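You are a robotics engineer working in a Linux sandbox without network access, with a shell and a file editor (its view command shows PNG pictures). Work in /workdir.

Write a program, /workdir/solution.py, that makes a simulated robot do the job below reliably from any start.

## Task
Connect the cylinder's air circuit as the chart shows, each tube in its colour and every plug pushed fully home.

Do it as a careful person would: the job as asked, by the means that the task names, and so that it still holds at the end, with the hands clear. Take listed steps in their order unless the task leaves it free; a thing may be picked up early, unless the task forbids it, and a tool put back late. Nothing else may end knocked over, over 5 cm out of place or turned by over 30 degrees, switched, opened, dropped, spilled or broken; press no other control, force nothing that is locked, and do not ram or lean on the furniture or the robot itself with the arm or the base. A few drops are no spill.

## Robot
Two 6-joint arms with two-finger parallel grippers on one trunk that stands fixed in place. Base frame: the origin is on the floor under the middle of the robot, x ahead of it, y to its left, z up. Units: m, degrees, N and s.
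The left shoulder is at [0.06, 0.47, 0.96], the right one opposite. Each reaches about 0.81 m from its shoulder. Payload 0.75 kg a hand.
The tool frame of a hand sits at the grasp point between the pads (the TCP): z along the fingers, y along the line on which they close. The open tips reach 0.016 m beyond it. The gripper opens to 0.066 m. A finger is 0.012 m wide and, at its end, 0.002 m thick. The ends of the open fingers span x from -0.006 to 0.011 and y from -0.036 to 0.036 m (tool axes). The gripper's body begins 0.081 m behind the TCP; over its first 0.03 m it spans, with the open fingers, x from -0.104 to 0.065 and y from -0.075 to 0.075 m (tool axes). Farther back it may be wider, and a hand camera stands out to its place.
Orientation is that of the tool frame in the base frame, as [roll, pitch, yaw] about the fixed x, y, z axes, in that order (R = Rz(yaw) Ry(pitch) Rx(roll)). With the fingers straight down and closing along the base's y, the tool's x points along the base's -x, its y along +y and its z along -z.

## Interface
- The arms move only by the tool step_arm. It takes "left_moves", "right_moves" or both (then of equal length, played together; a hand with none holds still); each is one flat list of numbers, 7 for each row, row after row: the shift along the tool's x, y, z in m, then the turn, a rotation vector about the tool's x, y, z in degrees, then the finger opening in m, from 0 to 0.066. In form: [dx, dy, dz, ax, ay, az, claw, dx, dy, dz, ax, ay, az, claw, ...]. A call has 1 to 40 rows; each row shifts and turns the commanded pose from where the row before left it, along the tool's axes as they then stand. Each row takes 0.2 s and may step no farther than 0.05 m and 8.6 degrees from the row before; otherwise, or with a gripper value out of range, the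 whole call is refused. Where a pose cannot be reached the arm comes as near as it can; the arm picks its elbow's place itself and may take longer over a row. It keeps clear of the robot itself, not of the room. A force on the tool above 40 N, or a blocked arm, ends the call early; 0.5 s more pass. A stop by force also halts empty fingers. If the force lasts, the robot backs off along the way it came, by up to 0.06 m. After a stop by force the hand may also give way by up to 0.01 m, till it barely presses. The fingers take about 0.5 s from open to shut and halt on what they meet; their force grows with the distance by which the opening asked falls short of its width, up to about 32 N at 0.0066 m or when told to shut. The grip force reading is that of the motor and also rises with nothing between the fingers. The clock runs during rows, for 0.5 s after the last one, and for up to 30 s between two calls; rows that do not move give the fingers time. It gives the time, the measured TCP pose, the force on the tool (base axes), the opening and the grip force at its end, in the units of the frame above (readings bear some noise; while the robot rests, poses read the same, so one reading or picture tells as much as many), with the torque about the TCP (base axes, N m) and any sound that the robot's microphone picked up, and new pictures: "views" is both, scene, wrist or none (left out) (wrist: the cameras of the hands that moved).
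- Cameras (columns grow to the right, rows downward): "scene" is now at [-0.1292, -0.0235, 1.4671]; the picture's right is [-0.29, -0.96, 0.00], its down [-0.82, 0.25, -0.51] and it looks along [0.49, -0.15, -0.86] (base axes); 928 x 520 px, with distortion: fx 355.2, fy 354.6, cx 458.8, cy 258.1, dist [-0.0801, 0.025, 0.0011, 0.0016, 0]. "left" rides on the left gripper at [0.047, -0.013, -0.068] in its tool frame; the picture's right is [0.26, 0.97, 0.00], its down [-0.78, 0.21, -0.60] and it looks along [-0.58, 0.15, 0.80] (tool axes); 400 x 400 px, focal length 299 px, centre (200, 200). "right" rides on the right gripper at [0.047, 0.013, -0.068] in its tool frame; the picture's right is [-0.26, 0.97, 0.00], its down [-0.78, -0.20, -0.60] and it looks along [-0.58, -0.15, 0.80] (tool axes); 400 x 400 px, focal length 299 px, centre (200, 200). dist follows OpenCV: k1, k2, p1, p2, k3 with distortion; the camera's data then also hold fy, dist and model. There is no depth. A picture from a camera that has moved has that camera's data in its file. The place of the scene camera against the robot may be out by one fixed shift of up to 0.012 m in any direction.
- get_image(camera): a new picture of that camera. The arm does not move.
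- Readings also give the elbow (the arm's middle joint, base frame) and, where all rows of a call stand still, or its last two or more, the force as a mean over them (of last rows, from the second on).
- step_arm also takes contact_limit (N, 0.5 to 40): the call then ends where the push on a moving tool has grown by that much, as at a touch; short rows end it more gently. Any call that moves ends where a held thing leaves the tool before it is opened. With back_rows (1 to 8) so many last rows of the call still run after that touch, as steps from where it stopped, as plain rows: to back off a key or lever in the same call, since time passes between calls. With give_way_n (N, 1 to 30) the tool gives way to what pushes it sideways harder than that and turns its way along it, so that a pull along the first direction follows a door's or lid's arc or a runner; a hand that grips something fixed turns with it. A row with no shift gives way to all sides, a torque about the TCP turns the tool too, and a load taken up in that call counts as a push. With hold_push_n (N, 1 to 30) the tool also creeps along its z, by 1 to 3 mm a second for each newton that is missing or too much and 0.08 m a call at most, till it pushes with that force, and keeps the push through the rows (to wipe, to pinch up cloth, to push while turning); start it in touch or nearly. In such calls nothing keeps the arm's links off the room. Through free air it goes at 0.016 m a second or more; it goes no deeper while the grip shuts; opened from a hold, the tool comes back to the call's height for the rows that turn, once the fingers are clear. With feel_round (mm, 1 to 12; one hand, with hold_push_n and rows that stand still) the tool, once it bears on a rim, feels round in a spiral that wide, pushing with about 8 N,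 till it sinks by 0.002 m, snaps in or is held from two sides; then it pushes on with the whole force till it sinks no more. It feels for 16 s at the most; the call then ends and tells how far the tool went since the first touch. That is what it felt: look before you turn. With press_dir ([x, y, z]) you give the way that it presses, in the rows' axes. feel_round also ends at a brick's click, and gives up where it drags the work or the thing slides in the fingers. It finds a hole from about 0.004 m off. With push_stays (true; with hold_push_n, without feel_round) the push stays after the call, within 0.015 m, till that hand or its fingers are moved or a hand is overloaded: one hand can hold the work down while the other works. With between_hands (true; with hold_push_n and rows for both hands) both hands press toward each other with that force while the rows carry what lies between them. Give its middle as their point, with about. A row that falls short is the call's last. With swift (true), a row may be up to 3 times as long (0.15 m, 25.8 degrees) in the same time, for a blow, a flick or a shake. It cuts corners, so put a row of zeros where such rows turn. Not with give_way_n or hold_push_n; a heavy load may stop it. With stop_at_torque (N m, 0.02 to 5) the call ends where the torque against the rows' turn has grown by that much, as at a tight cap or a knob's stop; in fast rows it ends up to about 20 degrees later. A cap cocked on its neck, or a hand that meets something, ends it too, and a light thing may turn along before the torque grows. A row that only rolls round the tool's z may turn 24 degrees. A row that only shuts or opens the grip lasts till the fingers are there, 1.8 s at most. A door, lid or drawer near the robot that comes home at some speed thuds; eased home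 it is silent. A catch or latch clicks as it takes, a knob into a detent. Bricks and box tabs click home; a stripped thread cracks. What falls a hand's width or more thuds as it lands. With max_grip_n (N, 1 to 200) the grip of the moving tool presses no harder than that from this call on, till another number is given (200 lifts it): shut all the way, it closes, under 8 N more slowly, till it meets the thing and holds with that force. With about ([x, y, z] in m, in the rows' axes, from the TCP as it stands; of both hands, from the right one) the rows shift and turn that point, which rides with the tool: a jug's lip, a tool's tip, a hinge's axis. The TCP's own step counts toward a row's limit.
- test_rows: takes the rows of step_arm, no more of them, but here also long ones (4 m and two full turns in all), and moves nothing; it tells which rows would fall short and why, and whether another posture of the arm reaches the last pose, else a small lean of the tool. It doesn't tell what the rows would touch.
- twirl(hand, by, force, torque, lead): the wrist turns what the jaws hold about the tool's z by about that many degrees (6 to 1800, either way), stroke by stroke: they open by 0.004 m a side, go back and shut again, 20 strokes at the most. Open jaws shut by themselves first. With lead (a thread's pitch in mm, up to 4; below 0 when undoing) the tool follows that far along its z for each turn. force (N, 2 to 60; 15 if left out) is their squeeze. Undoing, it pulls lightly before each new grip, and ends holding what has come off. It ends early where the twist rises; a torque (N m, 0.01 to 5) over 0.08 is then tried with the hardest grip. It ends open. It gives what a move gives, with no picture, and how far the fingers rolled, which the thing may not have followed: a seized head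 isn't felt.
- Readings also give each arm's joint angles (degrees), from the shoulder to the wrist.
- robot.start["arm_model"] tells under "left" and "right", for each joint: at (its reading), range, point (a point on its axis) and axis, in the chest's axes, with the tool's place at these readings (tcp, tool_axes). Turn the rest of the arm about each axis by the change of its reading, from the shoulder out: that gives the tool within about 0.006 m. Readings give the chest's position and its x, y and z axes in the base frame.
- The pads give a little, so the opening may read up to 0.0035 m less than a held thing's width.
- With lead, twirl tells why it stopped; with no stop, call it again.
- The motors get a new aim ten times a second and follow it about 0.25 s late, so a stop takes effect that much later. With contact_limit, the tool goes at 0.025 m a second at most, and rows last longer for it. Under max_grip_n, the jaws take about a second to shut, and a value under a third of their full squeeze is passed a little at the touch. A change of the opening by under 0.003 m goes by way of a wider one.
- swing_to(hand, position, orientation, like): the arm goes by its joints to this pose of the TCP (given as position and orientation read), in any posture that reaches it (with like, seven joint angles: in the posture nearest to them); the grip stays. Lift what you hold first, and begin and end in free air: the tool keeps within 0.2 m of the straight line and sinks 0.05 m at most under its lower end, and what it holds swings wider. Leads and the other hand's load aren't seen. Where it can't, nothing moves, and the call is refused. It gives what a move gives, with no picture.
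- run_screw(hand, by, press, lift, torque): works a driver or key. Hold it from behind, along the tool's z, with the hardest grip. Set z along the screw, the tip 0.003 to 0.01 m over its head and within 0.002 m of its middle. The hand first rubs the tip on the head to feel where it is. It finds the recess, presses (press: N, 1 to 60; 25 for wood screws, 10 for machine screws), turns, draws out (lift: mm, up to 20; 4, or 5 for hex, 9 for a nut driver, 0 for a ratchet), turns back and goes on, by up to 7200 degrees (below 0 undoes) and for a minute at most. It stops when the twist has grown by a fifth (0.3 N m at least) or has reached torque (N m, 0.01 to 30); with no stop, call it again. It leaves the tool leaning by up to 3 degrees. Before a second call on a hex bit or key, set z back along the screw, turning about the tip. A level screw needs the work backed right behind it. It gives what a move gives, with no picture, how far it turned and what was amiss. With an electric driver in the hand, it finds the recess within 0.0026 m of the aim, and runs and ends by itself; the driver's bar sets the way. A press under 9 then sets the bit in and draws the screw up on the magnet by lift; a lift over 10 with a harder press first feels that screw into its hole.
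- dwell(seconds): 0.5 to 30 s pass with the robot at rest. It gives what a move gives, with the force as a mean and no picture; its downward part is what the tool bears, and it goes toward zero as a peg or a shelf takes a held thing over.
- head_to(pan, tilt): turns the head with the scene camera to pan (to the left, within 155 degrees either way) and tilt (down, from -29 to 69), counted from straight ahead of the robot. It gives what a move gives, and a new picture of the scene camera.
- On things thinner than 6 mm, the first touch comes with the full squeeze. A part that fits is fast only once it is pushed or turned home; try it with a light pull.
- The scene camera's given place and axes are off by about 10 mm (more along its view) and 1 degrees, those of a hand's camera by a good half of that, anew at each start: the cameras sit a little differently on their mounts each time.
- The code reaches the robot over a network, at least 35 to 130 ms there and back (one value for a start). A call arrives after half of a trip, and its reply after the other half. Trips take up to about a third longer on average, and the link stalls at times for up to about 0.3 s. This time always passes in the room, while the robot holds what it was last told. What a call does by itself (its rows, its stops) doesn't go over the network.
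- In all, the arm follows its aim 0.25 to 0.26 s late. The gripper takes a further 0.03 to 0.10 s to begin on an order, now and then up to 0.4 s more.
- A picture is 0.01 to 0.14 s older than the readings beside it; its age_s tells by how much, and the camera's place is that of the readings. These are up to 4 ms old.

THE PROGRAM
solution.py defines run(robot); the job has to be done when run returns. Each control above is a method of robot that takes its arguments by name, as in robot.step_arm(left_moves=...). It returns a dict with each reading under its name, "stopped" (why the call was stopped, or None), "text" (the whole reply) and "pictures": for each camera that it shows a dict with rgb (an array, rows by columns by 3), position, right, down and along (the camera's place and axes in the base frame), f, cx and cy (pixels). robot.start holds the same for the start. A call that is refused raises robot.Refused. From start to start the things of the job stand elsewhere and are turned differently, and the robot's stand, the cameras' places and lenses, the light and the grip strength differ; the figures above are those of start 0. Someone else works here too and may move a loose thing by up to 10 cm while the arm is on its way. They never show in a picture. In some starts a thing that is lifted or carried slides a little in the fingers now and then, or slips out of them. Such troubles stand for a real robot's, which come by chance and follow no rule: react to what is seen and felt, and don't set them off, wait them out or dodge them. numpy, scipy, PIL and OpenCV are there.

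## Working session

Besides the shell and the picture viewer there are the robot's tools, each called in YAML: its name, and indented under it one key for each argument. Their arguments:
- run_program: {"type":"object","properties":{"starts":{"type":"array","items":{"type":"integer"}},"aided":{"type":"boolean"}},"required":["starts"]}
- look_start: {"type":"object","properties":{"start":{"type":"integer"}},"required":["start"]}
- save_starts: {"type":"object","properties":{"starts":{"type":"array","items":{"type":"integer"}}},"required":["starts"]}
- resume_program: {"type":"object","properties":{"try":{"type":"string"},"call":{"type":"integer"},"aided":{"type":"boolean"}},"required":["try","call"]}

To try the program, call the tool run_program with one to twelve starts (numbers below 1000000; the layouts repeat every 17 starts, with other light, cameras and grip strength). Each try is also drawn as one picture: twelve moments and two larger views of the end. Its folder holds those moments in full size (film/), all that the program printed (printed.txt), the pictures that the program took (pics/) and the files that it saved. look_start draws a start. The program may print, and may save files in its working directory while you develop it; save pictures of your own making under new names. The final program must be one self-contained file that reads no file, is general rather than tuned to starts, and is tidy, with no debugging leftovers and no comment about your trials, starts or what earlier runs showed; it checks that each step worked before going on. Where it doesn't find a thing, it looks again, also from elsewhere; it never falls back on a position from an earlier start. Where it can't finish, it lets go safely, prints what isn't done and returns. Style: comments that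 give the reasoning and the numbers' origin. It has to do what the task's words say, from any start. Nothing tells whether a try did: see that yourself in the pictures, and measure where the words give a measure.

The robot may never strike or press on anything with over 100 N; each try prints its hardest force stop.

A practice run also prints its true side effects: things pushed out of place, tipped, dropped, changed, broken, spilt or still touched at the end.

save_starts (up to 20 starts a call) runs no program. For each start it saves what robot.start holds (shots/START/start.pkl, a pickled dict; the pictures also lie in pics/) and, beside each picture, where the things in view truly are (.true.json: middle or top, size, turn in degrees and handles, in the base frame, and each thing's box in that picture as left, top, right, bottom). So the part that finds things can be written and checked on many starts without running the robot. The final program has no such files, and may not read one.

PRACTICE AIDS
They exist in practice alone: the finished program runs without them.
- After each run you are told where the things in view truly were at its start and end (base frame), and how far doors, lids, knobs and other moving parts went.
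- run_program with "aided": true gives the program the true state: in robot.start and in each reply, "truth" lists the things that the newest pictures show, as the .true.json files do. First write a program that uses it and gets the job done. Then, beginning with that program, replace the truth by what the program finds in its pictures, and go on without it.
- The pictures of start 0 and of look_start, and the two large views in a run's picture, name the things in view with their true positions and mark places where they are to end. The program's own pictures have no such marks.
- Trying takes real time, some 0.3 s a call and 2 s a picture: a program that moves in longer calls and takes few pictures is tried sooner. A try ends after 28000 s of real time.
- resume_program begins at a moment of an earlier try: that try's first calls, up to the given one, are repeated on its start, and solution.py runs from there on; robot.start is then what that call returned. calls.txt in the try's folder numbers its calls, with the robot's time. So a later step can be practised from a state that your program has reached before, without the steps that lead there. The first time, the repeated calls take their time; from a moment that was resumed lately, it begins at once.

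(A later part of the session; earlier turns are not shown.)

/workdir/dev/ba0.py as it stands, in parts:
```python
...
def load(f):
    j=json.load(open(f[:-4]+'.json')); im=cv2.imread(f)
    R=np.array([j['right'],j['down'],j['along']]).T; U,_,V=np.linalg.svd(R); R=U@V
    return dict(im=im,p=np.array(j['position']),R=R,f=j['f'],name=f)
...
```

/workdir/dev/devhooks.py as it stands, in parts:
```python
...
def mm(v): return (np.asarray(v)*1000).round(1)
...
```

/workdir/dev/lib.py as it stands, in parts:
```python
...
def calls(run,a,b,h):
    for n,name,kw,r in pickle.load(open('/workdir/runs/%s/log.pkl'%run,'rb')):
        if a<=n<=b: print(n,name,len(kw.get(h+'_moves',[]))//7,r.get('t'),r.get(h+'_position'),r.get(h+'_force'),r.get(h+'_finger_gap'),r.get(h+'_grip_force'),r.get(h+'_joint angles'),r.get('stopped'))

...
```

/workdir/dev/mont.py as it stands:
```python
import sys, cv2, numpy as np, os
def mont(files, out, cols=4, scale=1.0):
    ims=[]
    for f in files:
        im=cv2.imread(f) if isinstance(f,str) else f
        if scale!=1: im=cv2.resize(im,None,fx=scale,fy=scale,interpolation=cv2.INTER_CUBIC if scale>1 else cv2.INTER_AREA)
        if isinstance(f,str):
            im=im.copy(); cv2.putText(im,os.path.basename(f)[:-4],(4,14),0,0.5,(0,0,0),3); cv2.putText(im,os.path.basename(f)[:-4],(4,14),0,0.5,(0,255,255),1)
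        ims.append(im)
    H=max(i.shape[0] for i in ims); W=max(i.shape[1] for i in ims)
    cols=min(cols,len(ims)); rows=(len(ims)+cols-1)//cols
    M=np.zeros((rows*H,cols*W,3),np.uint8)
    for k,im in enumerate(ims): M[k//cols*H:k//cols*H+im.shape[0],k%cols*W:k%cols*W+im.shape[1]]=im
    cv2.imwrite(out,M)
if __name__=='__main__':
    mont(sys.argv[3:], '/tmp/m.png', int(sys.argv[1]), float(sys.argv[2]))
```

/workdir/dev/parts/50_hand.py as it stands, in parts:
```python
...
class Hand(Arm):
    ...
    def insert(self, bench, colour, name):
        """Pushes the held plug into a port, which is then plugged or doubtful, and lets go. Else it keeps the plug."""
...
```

View /tmp/m.png

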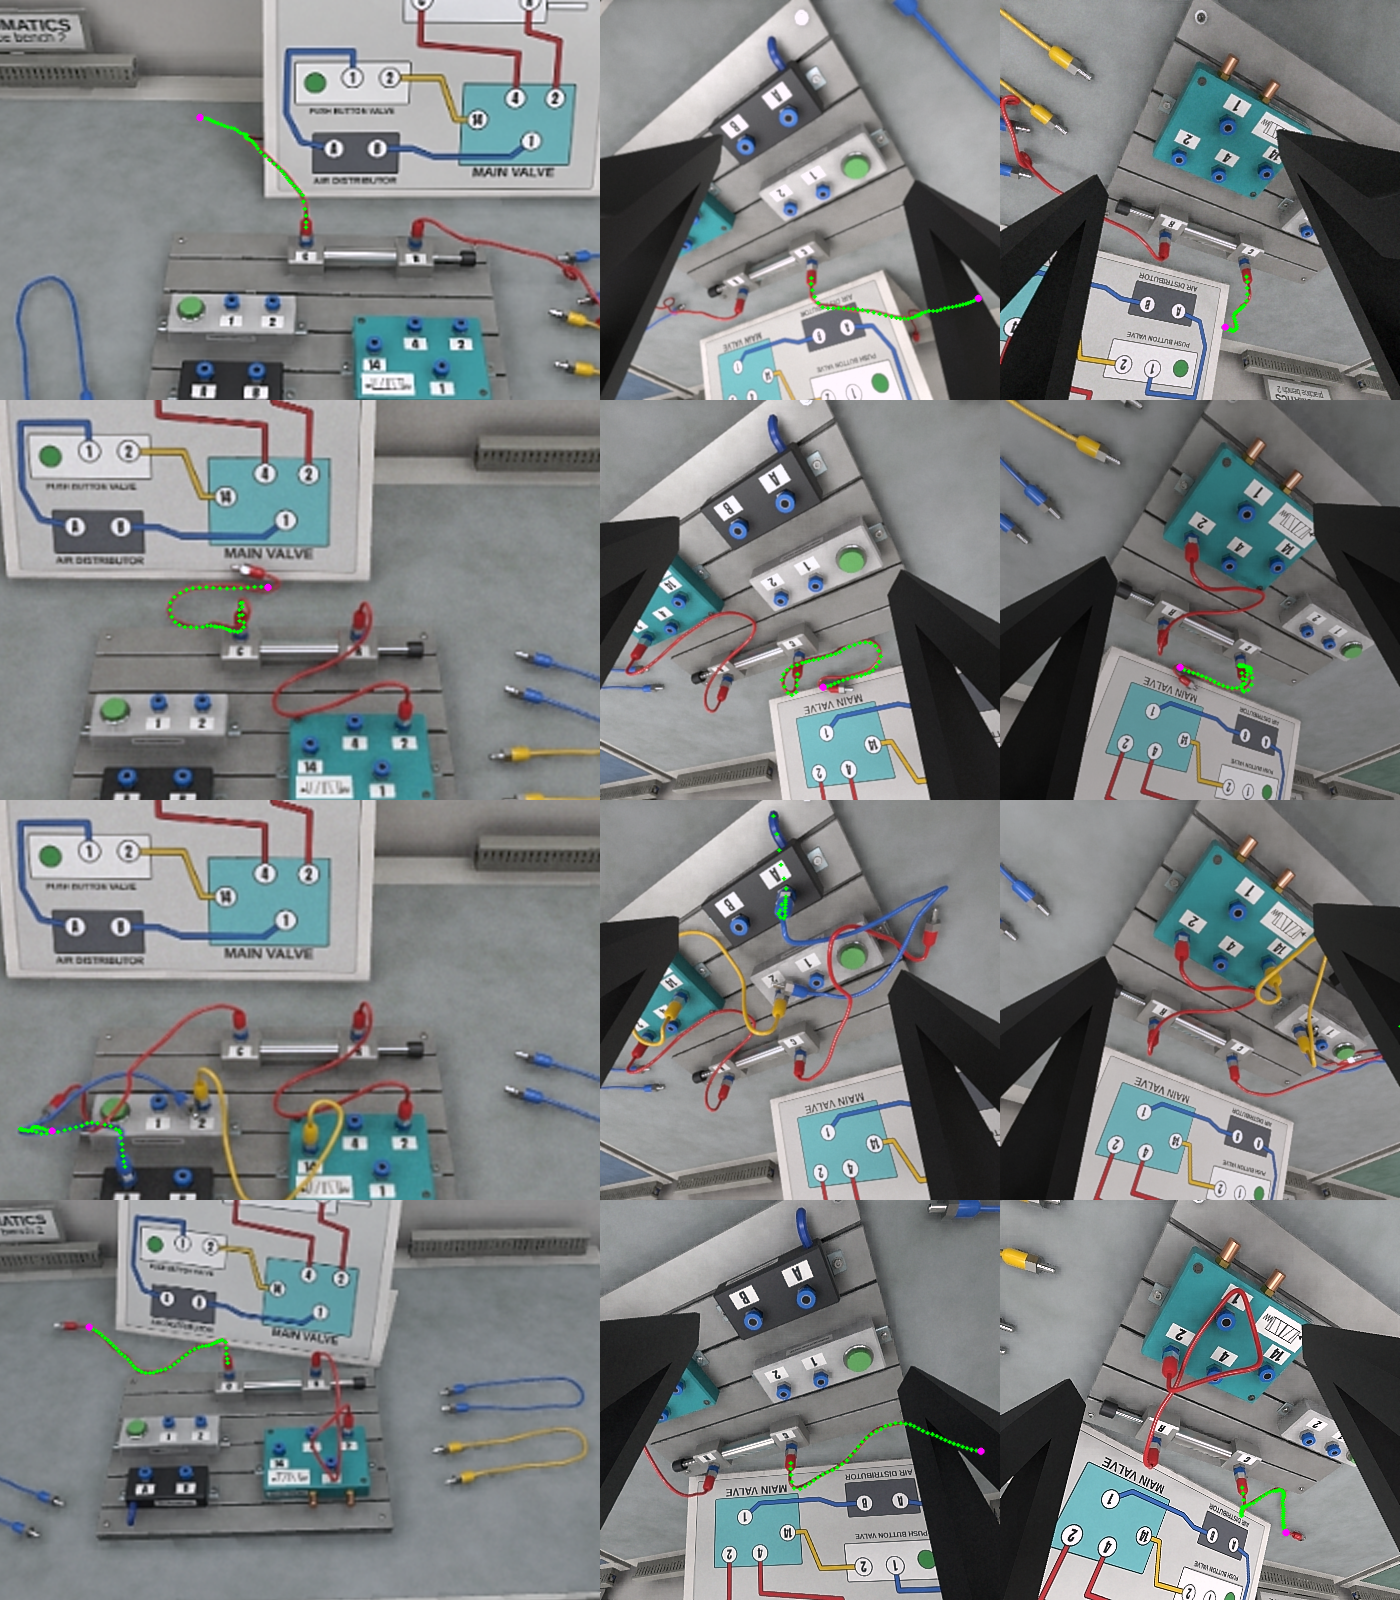

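```bash
cd /workdir; grep -h -B1 "  dragged" runs/029*/dbg.txt | grep -v "^--" | cut -c1-130 | awk '/!!/{print substr($0,index($0,"hand)"),45)} /shut/{print "no stop"}' | sort | uniq -c; grep -n -B12 -A3 "heard.*pop" runs/029_start132/dbg.txt | cut -c1-220 | head -50; grep -n -i "pop" dev/parts/*.py | head -20; sed -n 1,68p dev/parts/20_arm.py; cat dev/edit.py
```

```text
     19 hand): the force on the tool changed by as mu
      5 hand): the held thing left the tool; the comm
     13 no stop
824-1647   lower -4.0 [-0.6 -0.1 -3.5] [0.4 0.5 2.2]
825-1648   lower -8.0 [-0.8 -0.3 -7.6] [0.1 0.2 0.9]
826-1649   lower -12.0 [ -1.1  -0.5 -11.3] [-1.1 -1.4  4.9]
827-1650   lower -16.0 [ -0.4  -1.  -12.8] [-2.8 -2.8  7. ]
828-1651   shut 0.0067 2.6
829-1652 !! step_arm t 3145.1 stopped: stopped in row 6 (right hand): the force on the tool changed by as much as was asked; the commanded pose now lies on the row's line, as far along as the tool got [([0.5013, -0.3277,
830-1652   dragged 0.0058 [ 44.2 138.4  48. ] [-1.8  1.7  2.4]
831-1656 !! step_arm t 3150.1 stopped: stopped in row 5 (right hand): the force on the tool passed its limit at 40 N (the readings are from after the stop); the commanded pose is now the measured one [([0.4957, -0.3108, 
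832-1657 !! swing_to t 3151.2 stopped: stopped (right hand): the force on the tool passed its limit at 66 N (the readings are from after the stop); the commanded pose is now the measured one []
833-1659 chart 0.37 [280.  60. -51.] 0 M14* 0.78 M1* 0.82 M4* 0.79 M2* 0.78 C 0.00 R* 0.73 P2* 0.78 P1* 0.79 B 0.32 A* 0.84
834-1659 scene blue 0.0 (-81,-35) 44; 4.8 (-18,153) 40; 14.1 (-36,132) 10; 17.2 (11,170) 40; 18.4 (-70,65) -100; 19.2 (-74,122) 80;
835-1660 !! step_arm t 3155.5 stopped: stopped in row 5 (right hand): the arm was blocked; the commanded pose is now the measured one [([0.4786, -0.3293, 0.9367], [-3.5, -0.5, -0.8], [16.7, 15.3, 0.0, 93.9, 4.7, 64.6, 26
836:1660    heard: pop
837-1662   drags 5 [ 0.  0.  0. 26. 24.] ['19', '15', '12', '13']
838-1662 MOVE blue drag right B 12.0 ('right', 90, False, 0, 0, 0, 0.026, 0.003) [  36.  -130.   -28.7] (array([ -26., -344.]), -90)
839-1665   stretch [-30. -20.   0.]
dev/parts/20_arm.py:81:        # A plug snaps as it latches, and pops if it is torn out again.
dev/parts/20_arm.py:82:        self.snapped = self.popped = False
dev/parts/20_arm.py:94:        self.popped |= "pop" in str(reply.get("heard"))
dev/parts/60_job.py:269:    def check_pops(self, ports):
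dev/parts/60_job.py:270:        """After a pop, doubts the plugs that no longer show in their ports, or else those of the handled tube."""
dev/parts/60_job.py:271:        if any(hand.popped for hand in self.hands.values()):
dev/parts/60_job.py:276:                hand.popped = False
dev/parts/60_job.py:289:                self.check_pops(ports)
# ---------------------------------------------------------------------------------------------------- The arms

# Link lengths and joint ranges, from robot.start["arm_model"]; its third joint is fixed and left out.
UPPER_ARM, ELBOW_CRANK, FOREARM, WRIST_TO_TCP = 0.3059, 11.31, 0.300, 0.1997
SHOULDER = {"left": np.array([0.06, 0.47, 0.96]), "right": np.array([0.06, -0.47, 0.96])}
MIRROR = {"left": np.array([-1, 1, 1, -1, 1, -1]), "right": np.ones(6)}
JOINT_LOW = np.array([-170, -98, 24, -168, -100, -170])
JOINT_HIGH = np.array([170, 67, 168, 168, 121, 170])
# How stiff the joints are, in N m per radian: the ratio of their torque to their lag behind the aim.
STIFFNESS = np.array([290, 230, 200, 40, 140, 40.0])
# Just under what step_arm allows for a row, and the most rows in a call.
ROW_SHIFT, ROW_TURN, MOST_ROWS = 0.049, 8.5, 40
WIDE_OPEN = 0.066


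def forward(hand, joints):
    """TCP, tool axes and wrist at these joint angles."""
    q = joints * MIRROR[hand]
    axes = rot_z(q[0])
    elbow = SHOULDER[hand] + (axes @ rot_y(q[1] + ELBOW_CRANK))[:, 2] * UPPER_ARM
    axes = axes @ rot_y(q[1] + q[2])
    wrist = elbow + axes[:, 2] * FOREARM
    axes = axes @ rot_z(q[3]) @ rot_y(q[4]) @ rot_z(q[5])
    return wrist + axes[:, 2] * WRIST_TO_TCP, axes, wrist


def inverse(hand, place, axes, near=None):
    """Joint angles for a pose, of the two wrist postures the one nearer to `near`; None if out of reach."""
    reach = place - axes[:, 2] * WRIST_TO_TCP - SHOULDER[hand]
    d = np.linalg.norm(reach)
    if not 0.05 < d < UPPER_ARM + FOREARM:
        return None
    bend = np.degrees(np.arccos((d * d - UPPER_ARM**2 - FOREARM**2) / (2 * UPPER_ARM * FOREARM)))
    rise = np.degrees(np.arccos(reach[2] / d) - np.arccos((d * d + UPPER_ARM**2 - FOREARM**2) / (2 * d * UPPER_ARM)))
    m = (rot_z(bearing(reach)) @ rot_y(rise + bend)).T @ axes
    roll, pitch = bearing(m[:, 2]), np.degrees(np.arccos(np.clip(m[2, 2], -1, 1)))
    spin = bearing(((rot_z(roll) @ rot_y(pitch)).T @ m)[:, 0])
    found = []
    for wrist in ((roll, pitch, spin), (roll + 180, -pitch, spin + 180)):
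        q = np.array([bearing(reach), rise - ELBOW_CRANK, bend + ELBOW_CRANK, *wrist]) * MIRROR[hand]
        q[3:] = (q[3:] + 180) % 360 - 180
        if np.all((JOINT_LOW <= q) & (q <= JOINT_HIGH)):
            found.append(q)
    near = np.zeros(6) if near is None else near
    return min(found, key=lambda q: np.abs(q - near)[3:].sum() + abs(q[3]), default=None)


def jacobian(hand, joints):
    """Shift of the TCP (rows 0-2) and turn of the tool (rows 3-5) for each radian of each joint."""
    place, axes, _ = forward(hand, joints)
    columns = []
    for step in np.eye(6) * 0.01:
        p, a, _ = forward(hand, joints + step)
        columns.append(np.r_[p - place, rot_vector(a @ axes.T)] / np.radians(0.01))
    return np.array(columns).T


def with_wrist_fixed(hand, joints, place):
    """These joint angles with the first three changed so that the TCP is at `place`."""
    q = joints.copy()
    for _ in range(12):
        miss = place - forward(hand, q)[0]
        if np.linalg.norm(miss) < 1e-5:
            break
        q[:3] += np.clip(np.degrees(np.linalg.lstsq(jacobian(hand, q)[:3, :3], miss, rcond=0.02)[0]), -8, 8)
        q = np.clip(q, JOINT_LOW, JOINT_HIGH)
    return q

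def sub(f,a,b):
    f='/workdir/dev/parts/'+f; s=open(f).read(); assert s.count(a)==1,(f,a,s.count(a)); open(f,'w').write(s.replace(a,b))
def between(f,a,b,new):
    f='/workdir/dev/parts/'+f; s=open(f).read(); i=s.index(a); j=len(s) if b is None else s.index(b,i); open(f,'w').write(s[:i]+new+s[j:])
```

```bash
cd /workdir; python3 - <<'E'
import sys; sys.path.insert(0,'dev'); from lib import *
calls('029_start132',1650,1661,'right')
for run in sorted(glob.glob('runs/029*')):
    L=pickle.load(open(run+'/log.pkl','rb'))
    for i,(n,name,kw,r) in enumerate(L):
        if 'contact_limit' in kw:
            h='left' if 'left_moves' in kw else 'right'; p=L[i-1][3]
            print(run[-3:],n,h,len(kw[h+'_moves'])//7,(r['stopped'] or '')[8:18],'gap',p[h+'_finger_gap'],r[h+'_finger_gap'],'F0',p[h+'_force'],'F1',r[h+'_force'],'moved',mm(np.array(r[h+'_position'])-p[h+'_position']).round())
E
python3 dev/mont.py 2 1 runs/029_start132/d165[23]_dragged.jpg runs/029_start132/d1659_scene_blue.jpg
```

```text
1650 step_arm 1 3137.3 [0.5121, -0.2814, 0.7598] [-2.8, -2.8, 7.0] 0.0256 0.0 [22.7, 43.3, 0.0, 83.0, 0.0, 54.0, 37.7] None
1651 step_arm 1 3139.3 [0.5116, -0.2827, 0.7557] [0.0, -2.6, 9.8] 0.0067 2.6 [22.6, 43.7, 0.0, 83.2, -0.1, 53.4, 37.8] None
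1652 step_arm 12 3145.1 [0.5013, -0.3277, 0.7943] [-1.8, 1.7, 2.4] 0.0058 2.0 [17.6, 33.9, 0.0, 93.4, 0.8, 50.3, 38.8] stopped in row 6 (right hand): the force on the tool changed by as much as was asked; the commanded pose now lies on the row's line, as far along as the tool got
1653 get_image 0 None None None None None None None
1654 step_arm 1 3146.6 [0.5002, -0.3313, 0.7932] [-3.2, -0.3, 0.2] 0.026 0.2 [17.8, 34.3, 0.0, 93.0, -0.7, 51.5, 37.7] None
1655 step_arm 3 3147.7 [0.5, -0.3319, 0.876] [0.1, 0.8, -3.0] 0.026 0.0 [17.5, 26.0, 0.0, 89.2, 0.0, 63.4, 37.9] None
1656 step_arm 19 3150.1 [0.4957, -0.3108, 0.932] [0.3, 3.1, -6.5] 0.0293 3.5 [19.3, 18.4, 0.0, 90.3, 2.0, 63.1, 37.7] stopped in row 5 (right hand): the force on the tool passed its limit at 40 N (the readings are from after the stop); the commanded pose is now the measured one
1657 swing_to 0 3151.2 [0.4827, -0.3226, 0.9223] [13.6, 13.9, -9.5] 0.0348 7.8 [16.9, 17.9, 0.0, 93.0, 6.1, 64.0, 26.9] stopped (right hand): the force on the tool passed its limit at 66 N (the readings are from after the stop); the commanded pose is now the measured one
1658 step_arm 1 3152.0 [0.4841, -0.3275, 0.9228] [1.9, 2.8, -3.1] 0.066 0.3 [16.9, 17.9, 0.0, 92.7, 4.2, 64.4, 27.3] None
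1659 get_image 0 None None None None None None None
1660 step_arm 17 3155.5 [0.4786, -0.3293, 0.9367] [-3.5, -0.5, -0.8] 0.066 0.1 [16.7, 15.3, 0.0, 93.9, 4.7, 64.6, 26.6] stopped in row 5 (right hand): the arm was blocked; the commanded pose is now the measured one
1661 swing_to 0 3157.2 [0.2982, -0.499, 1.0991] [3.8, -1.3, 1.6] 0.066 0.0 [-12.2, -27.8, 0.0, 109.7, 6.4, 89.7, -41.6] None
108 140 right 18 in row 10  gap 0.0227 0.0 F0 [-4.6, -4.6, 15.0] F1 [-0.4, 3.9, -1.6] moved [   1. -109.   35.]
108 349 right 13 in row 12  gap 0.0047 0.0 F0 [-2.2, -0.5, 1.9] F1 [-3.0, -1.2, -0.4] moved [  12. -183.   27.]
108 749 right 8  gap 0.0176 0.0068 F0 [-0.6, 0.4, 5.8] F1 [4.5, 2.4, -1.6] moved [-93.  24.  25.]
108 1264 right 15 in row 12  gap 0.0216 0.004 F0 [-4.1, -2.3, 10.2] F1 [-3.1, 2.8, -0.4] moved [ -58. -120.   36.]
108 1813 left 13 in row 9 ( gap 0.0094 0.004 F0 [-3.2, 0.1, 7.7] F1 [-0.5, -3.1, 0.3] moved [-18.  82.  41.]
108 1896 left 10 in row 8 ( gap 0.0036 0.0 F0 [0.0, -1.4, 0.8] F1 [-2.8, 1.4, -1.1] moved [-22.  84.  28.]
108 2072 right 12 in row 7 ( gap 0.0212 0.0 F0 [-5.3, -3.2, 10.0] F1 [-3.9, 2.3, 1.1] moved [ -4. -54.  26.]
114 132 right 18 in row 13  gap 0.0227 0.0002 F0 [-5.4, -5.3, 8.0] F1 [-1.8, 3.2, 0.0] moved [   2. -161.   35.]
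114 444 right 14 in row 12  gap 0.0227 0.0 F0 [-6.8, -6.1, 13.8] F1 [0.7, 5.7, -0.3] moved [  24. -143.   28.]
114 1530 right 12  gap 0.0207 0.0026 F0 [-3.9, -2.9, 10.2] F1 [3.5, 2.3, -2.4] moved [-174.  -49.   24.]
114 1660 right 12 in row 10  gap 0.0042 0.0037 F0 [-0.1, 0.9, 4.9] F1 [-2.5, 5.1, 1.0] moved [ 17. -93.  26.]
120 161 right 11  gap 0.0036 0.0038 F0 [5.4, 3.7, -0.9] F1 [5.8, 4.0, -1.4] moved [ -47. -151.   24.]
120 291 left 12 in row 10  gap 0.0077 0.0029 F0 [-2.6, 2.0, 5.9] F1 [-2.4, -3.5, 0.1] moved [-97.  45.  46.]
120 311 left 14 in row 7 ( gap 0.0118 0.0043 F0 [-7.1, 6.1, 7.1] F1 [-3.6, 0.5, 0.8] moved [-14.  24.  42.]
122 456 left 20 in row 11  gap 0.0126 0.0122 F0 [-6.5, 4.0, 4.9] F1 [-2.6, -3.5, 1.0] moved [ 14. 106.  30.]
122 482 left 12 in row 10  gap 0.0085 0.0 F0 [-0.4, -2.3, 7.5] F1 [-0.5, 0.2, -0.2] moved [ 24. 122.  28.]
122 509 left 11 in row 11  gap 0.0037 0.0 F0 [-4.0, 2.4, 0.2] F1 [2.8, 0.4, -1.4] moved [ 39. 133.  26.]
122 592 left 10 in row 8 ( gap 0.007 0.0092 F0 [-7.4, 0.3, 7.3] F1 [2.1, -3.4, 1.8] moved [22. 48. 27.]
122 1055 left 12  gap 0.0033 0.0052 F0 [-1.3, 0.7, 1.0] F1 [7.3, -6.0, -0.9] moved [-91. 152.  27.]
127 227 left 9  gap 0.0223 0.0122 F0 [-2.8, 2.6, 11.7] F1 [4.5, -1.9, -1.4] moved [ -0. 121.  22.]
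127 761 left 15 in row 13  gap 0.0101 0.0 F0 [1.8, -0.3, 4.8] F1 [-2.4, 1.3, 0.5] moved [-59. 165.  24.]
127 1110 left 15 in row 5 ( gap 0.0209 0.0032 F0 [0.7, 0.6, 9.5] F1 [-0.2, -3.4, 1.3] moved [-11.  22.  36.]
127 1132 left 18 in row 12  gap 0.0162 0.0 F0 [-4.6, 3.7, 0.6] F1 [-3.2, 2.0, 0.6] moved [-78. 147.  32.]
127 1272 left 12  gap 0.0165 0.0 F0 [-5.3, 3.0, 12.2] F1 [3.8, -1.2, -2.4] moved [-93. 154.  26.]
127 1506 left 12  gap 0.0229 0.0 F0 [-7.1, 5.3, 11.6] F1 [3.1, -1.9, -2.7] moved [-91. 153.  26.]
127 1639 right 22 in row 11  gap 0.0038 0.0035 F0 [1.0, 2.4, 10.6] F1 [1.1, 3.7, -5.0] moved [  -2. -120.   26.]
127 1685 right 10  gap 0.0188 0.0052 F0 [-3.8, -3.2, 13.9] F1 [2.1, 6.0, 0.0] moved [  30. -143.   26.]
129 139 right 17 in row 14  gap 0.0032 0.0035 F0 [-1.9, -1.3, 0.5] F1 [0.0, 0.0, 0.8] moved [-179.  -23.   47.]
129 1585 left 17 in row 16  gap 0.0179 0.0032 F0 [-5.3, 2.4, 6.3] F1 [-2.8, -4.4, 0.1] moved [-92. 191.  37.]
132 203 right 13 in row 13  gap 0.0035 0.0 F0 [-4.6, -2.2, 4.4] F1 [-3.1, -1.5, 0.9] moved [-182.  -79.   37.]
132 1652 right 12 in row 6 ( gap 0.0067 0.0058 F0 [0.0, -2.6, 9.8] F1 [-1.8, 1.7, 2.4] moved [-10. -45.  39.]
132 2133 right 18  gap 0.0225 0.0003 F0 [-3.4, -2.2, 11.2] F1 [3.1, -0.5, -2.8] moved [ -40. -294.   26.]
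133 128 right 19  gap 0.0218 0.0 F0 [-3.0, -0.7, 12.0] F1 [4.6, 1.6, -0.9] moved [ -27. -303.   28.]
133 174 right 14 in row 9 ( gap 0.0134 0.006 F0 [1.6, 3.1, 6.4] F1 [-3.4, 1.6, 0.0] moved [-50. -56.  35.]
133 237 right 13  gap 0.021 0.0036 F0 [-6.8, -3.6, 13.5] F1 [4.1, 2.0, -1.5] moved [ -33. -202.   28.]
133 492 right 9  gap 0.012 0.0124 F0 [1.4, 1.4, -0.1] F1 [-6.1, -1.1, 0.9] moved [ 98. -66.  20.]
133 962 left 21  gap 0.0104 0.0 F0 [1.1, -0.3, 9.9] F1 [3.3, -0.9, -2.9] moved [-156.  311.   25.]
```

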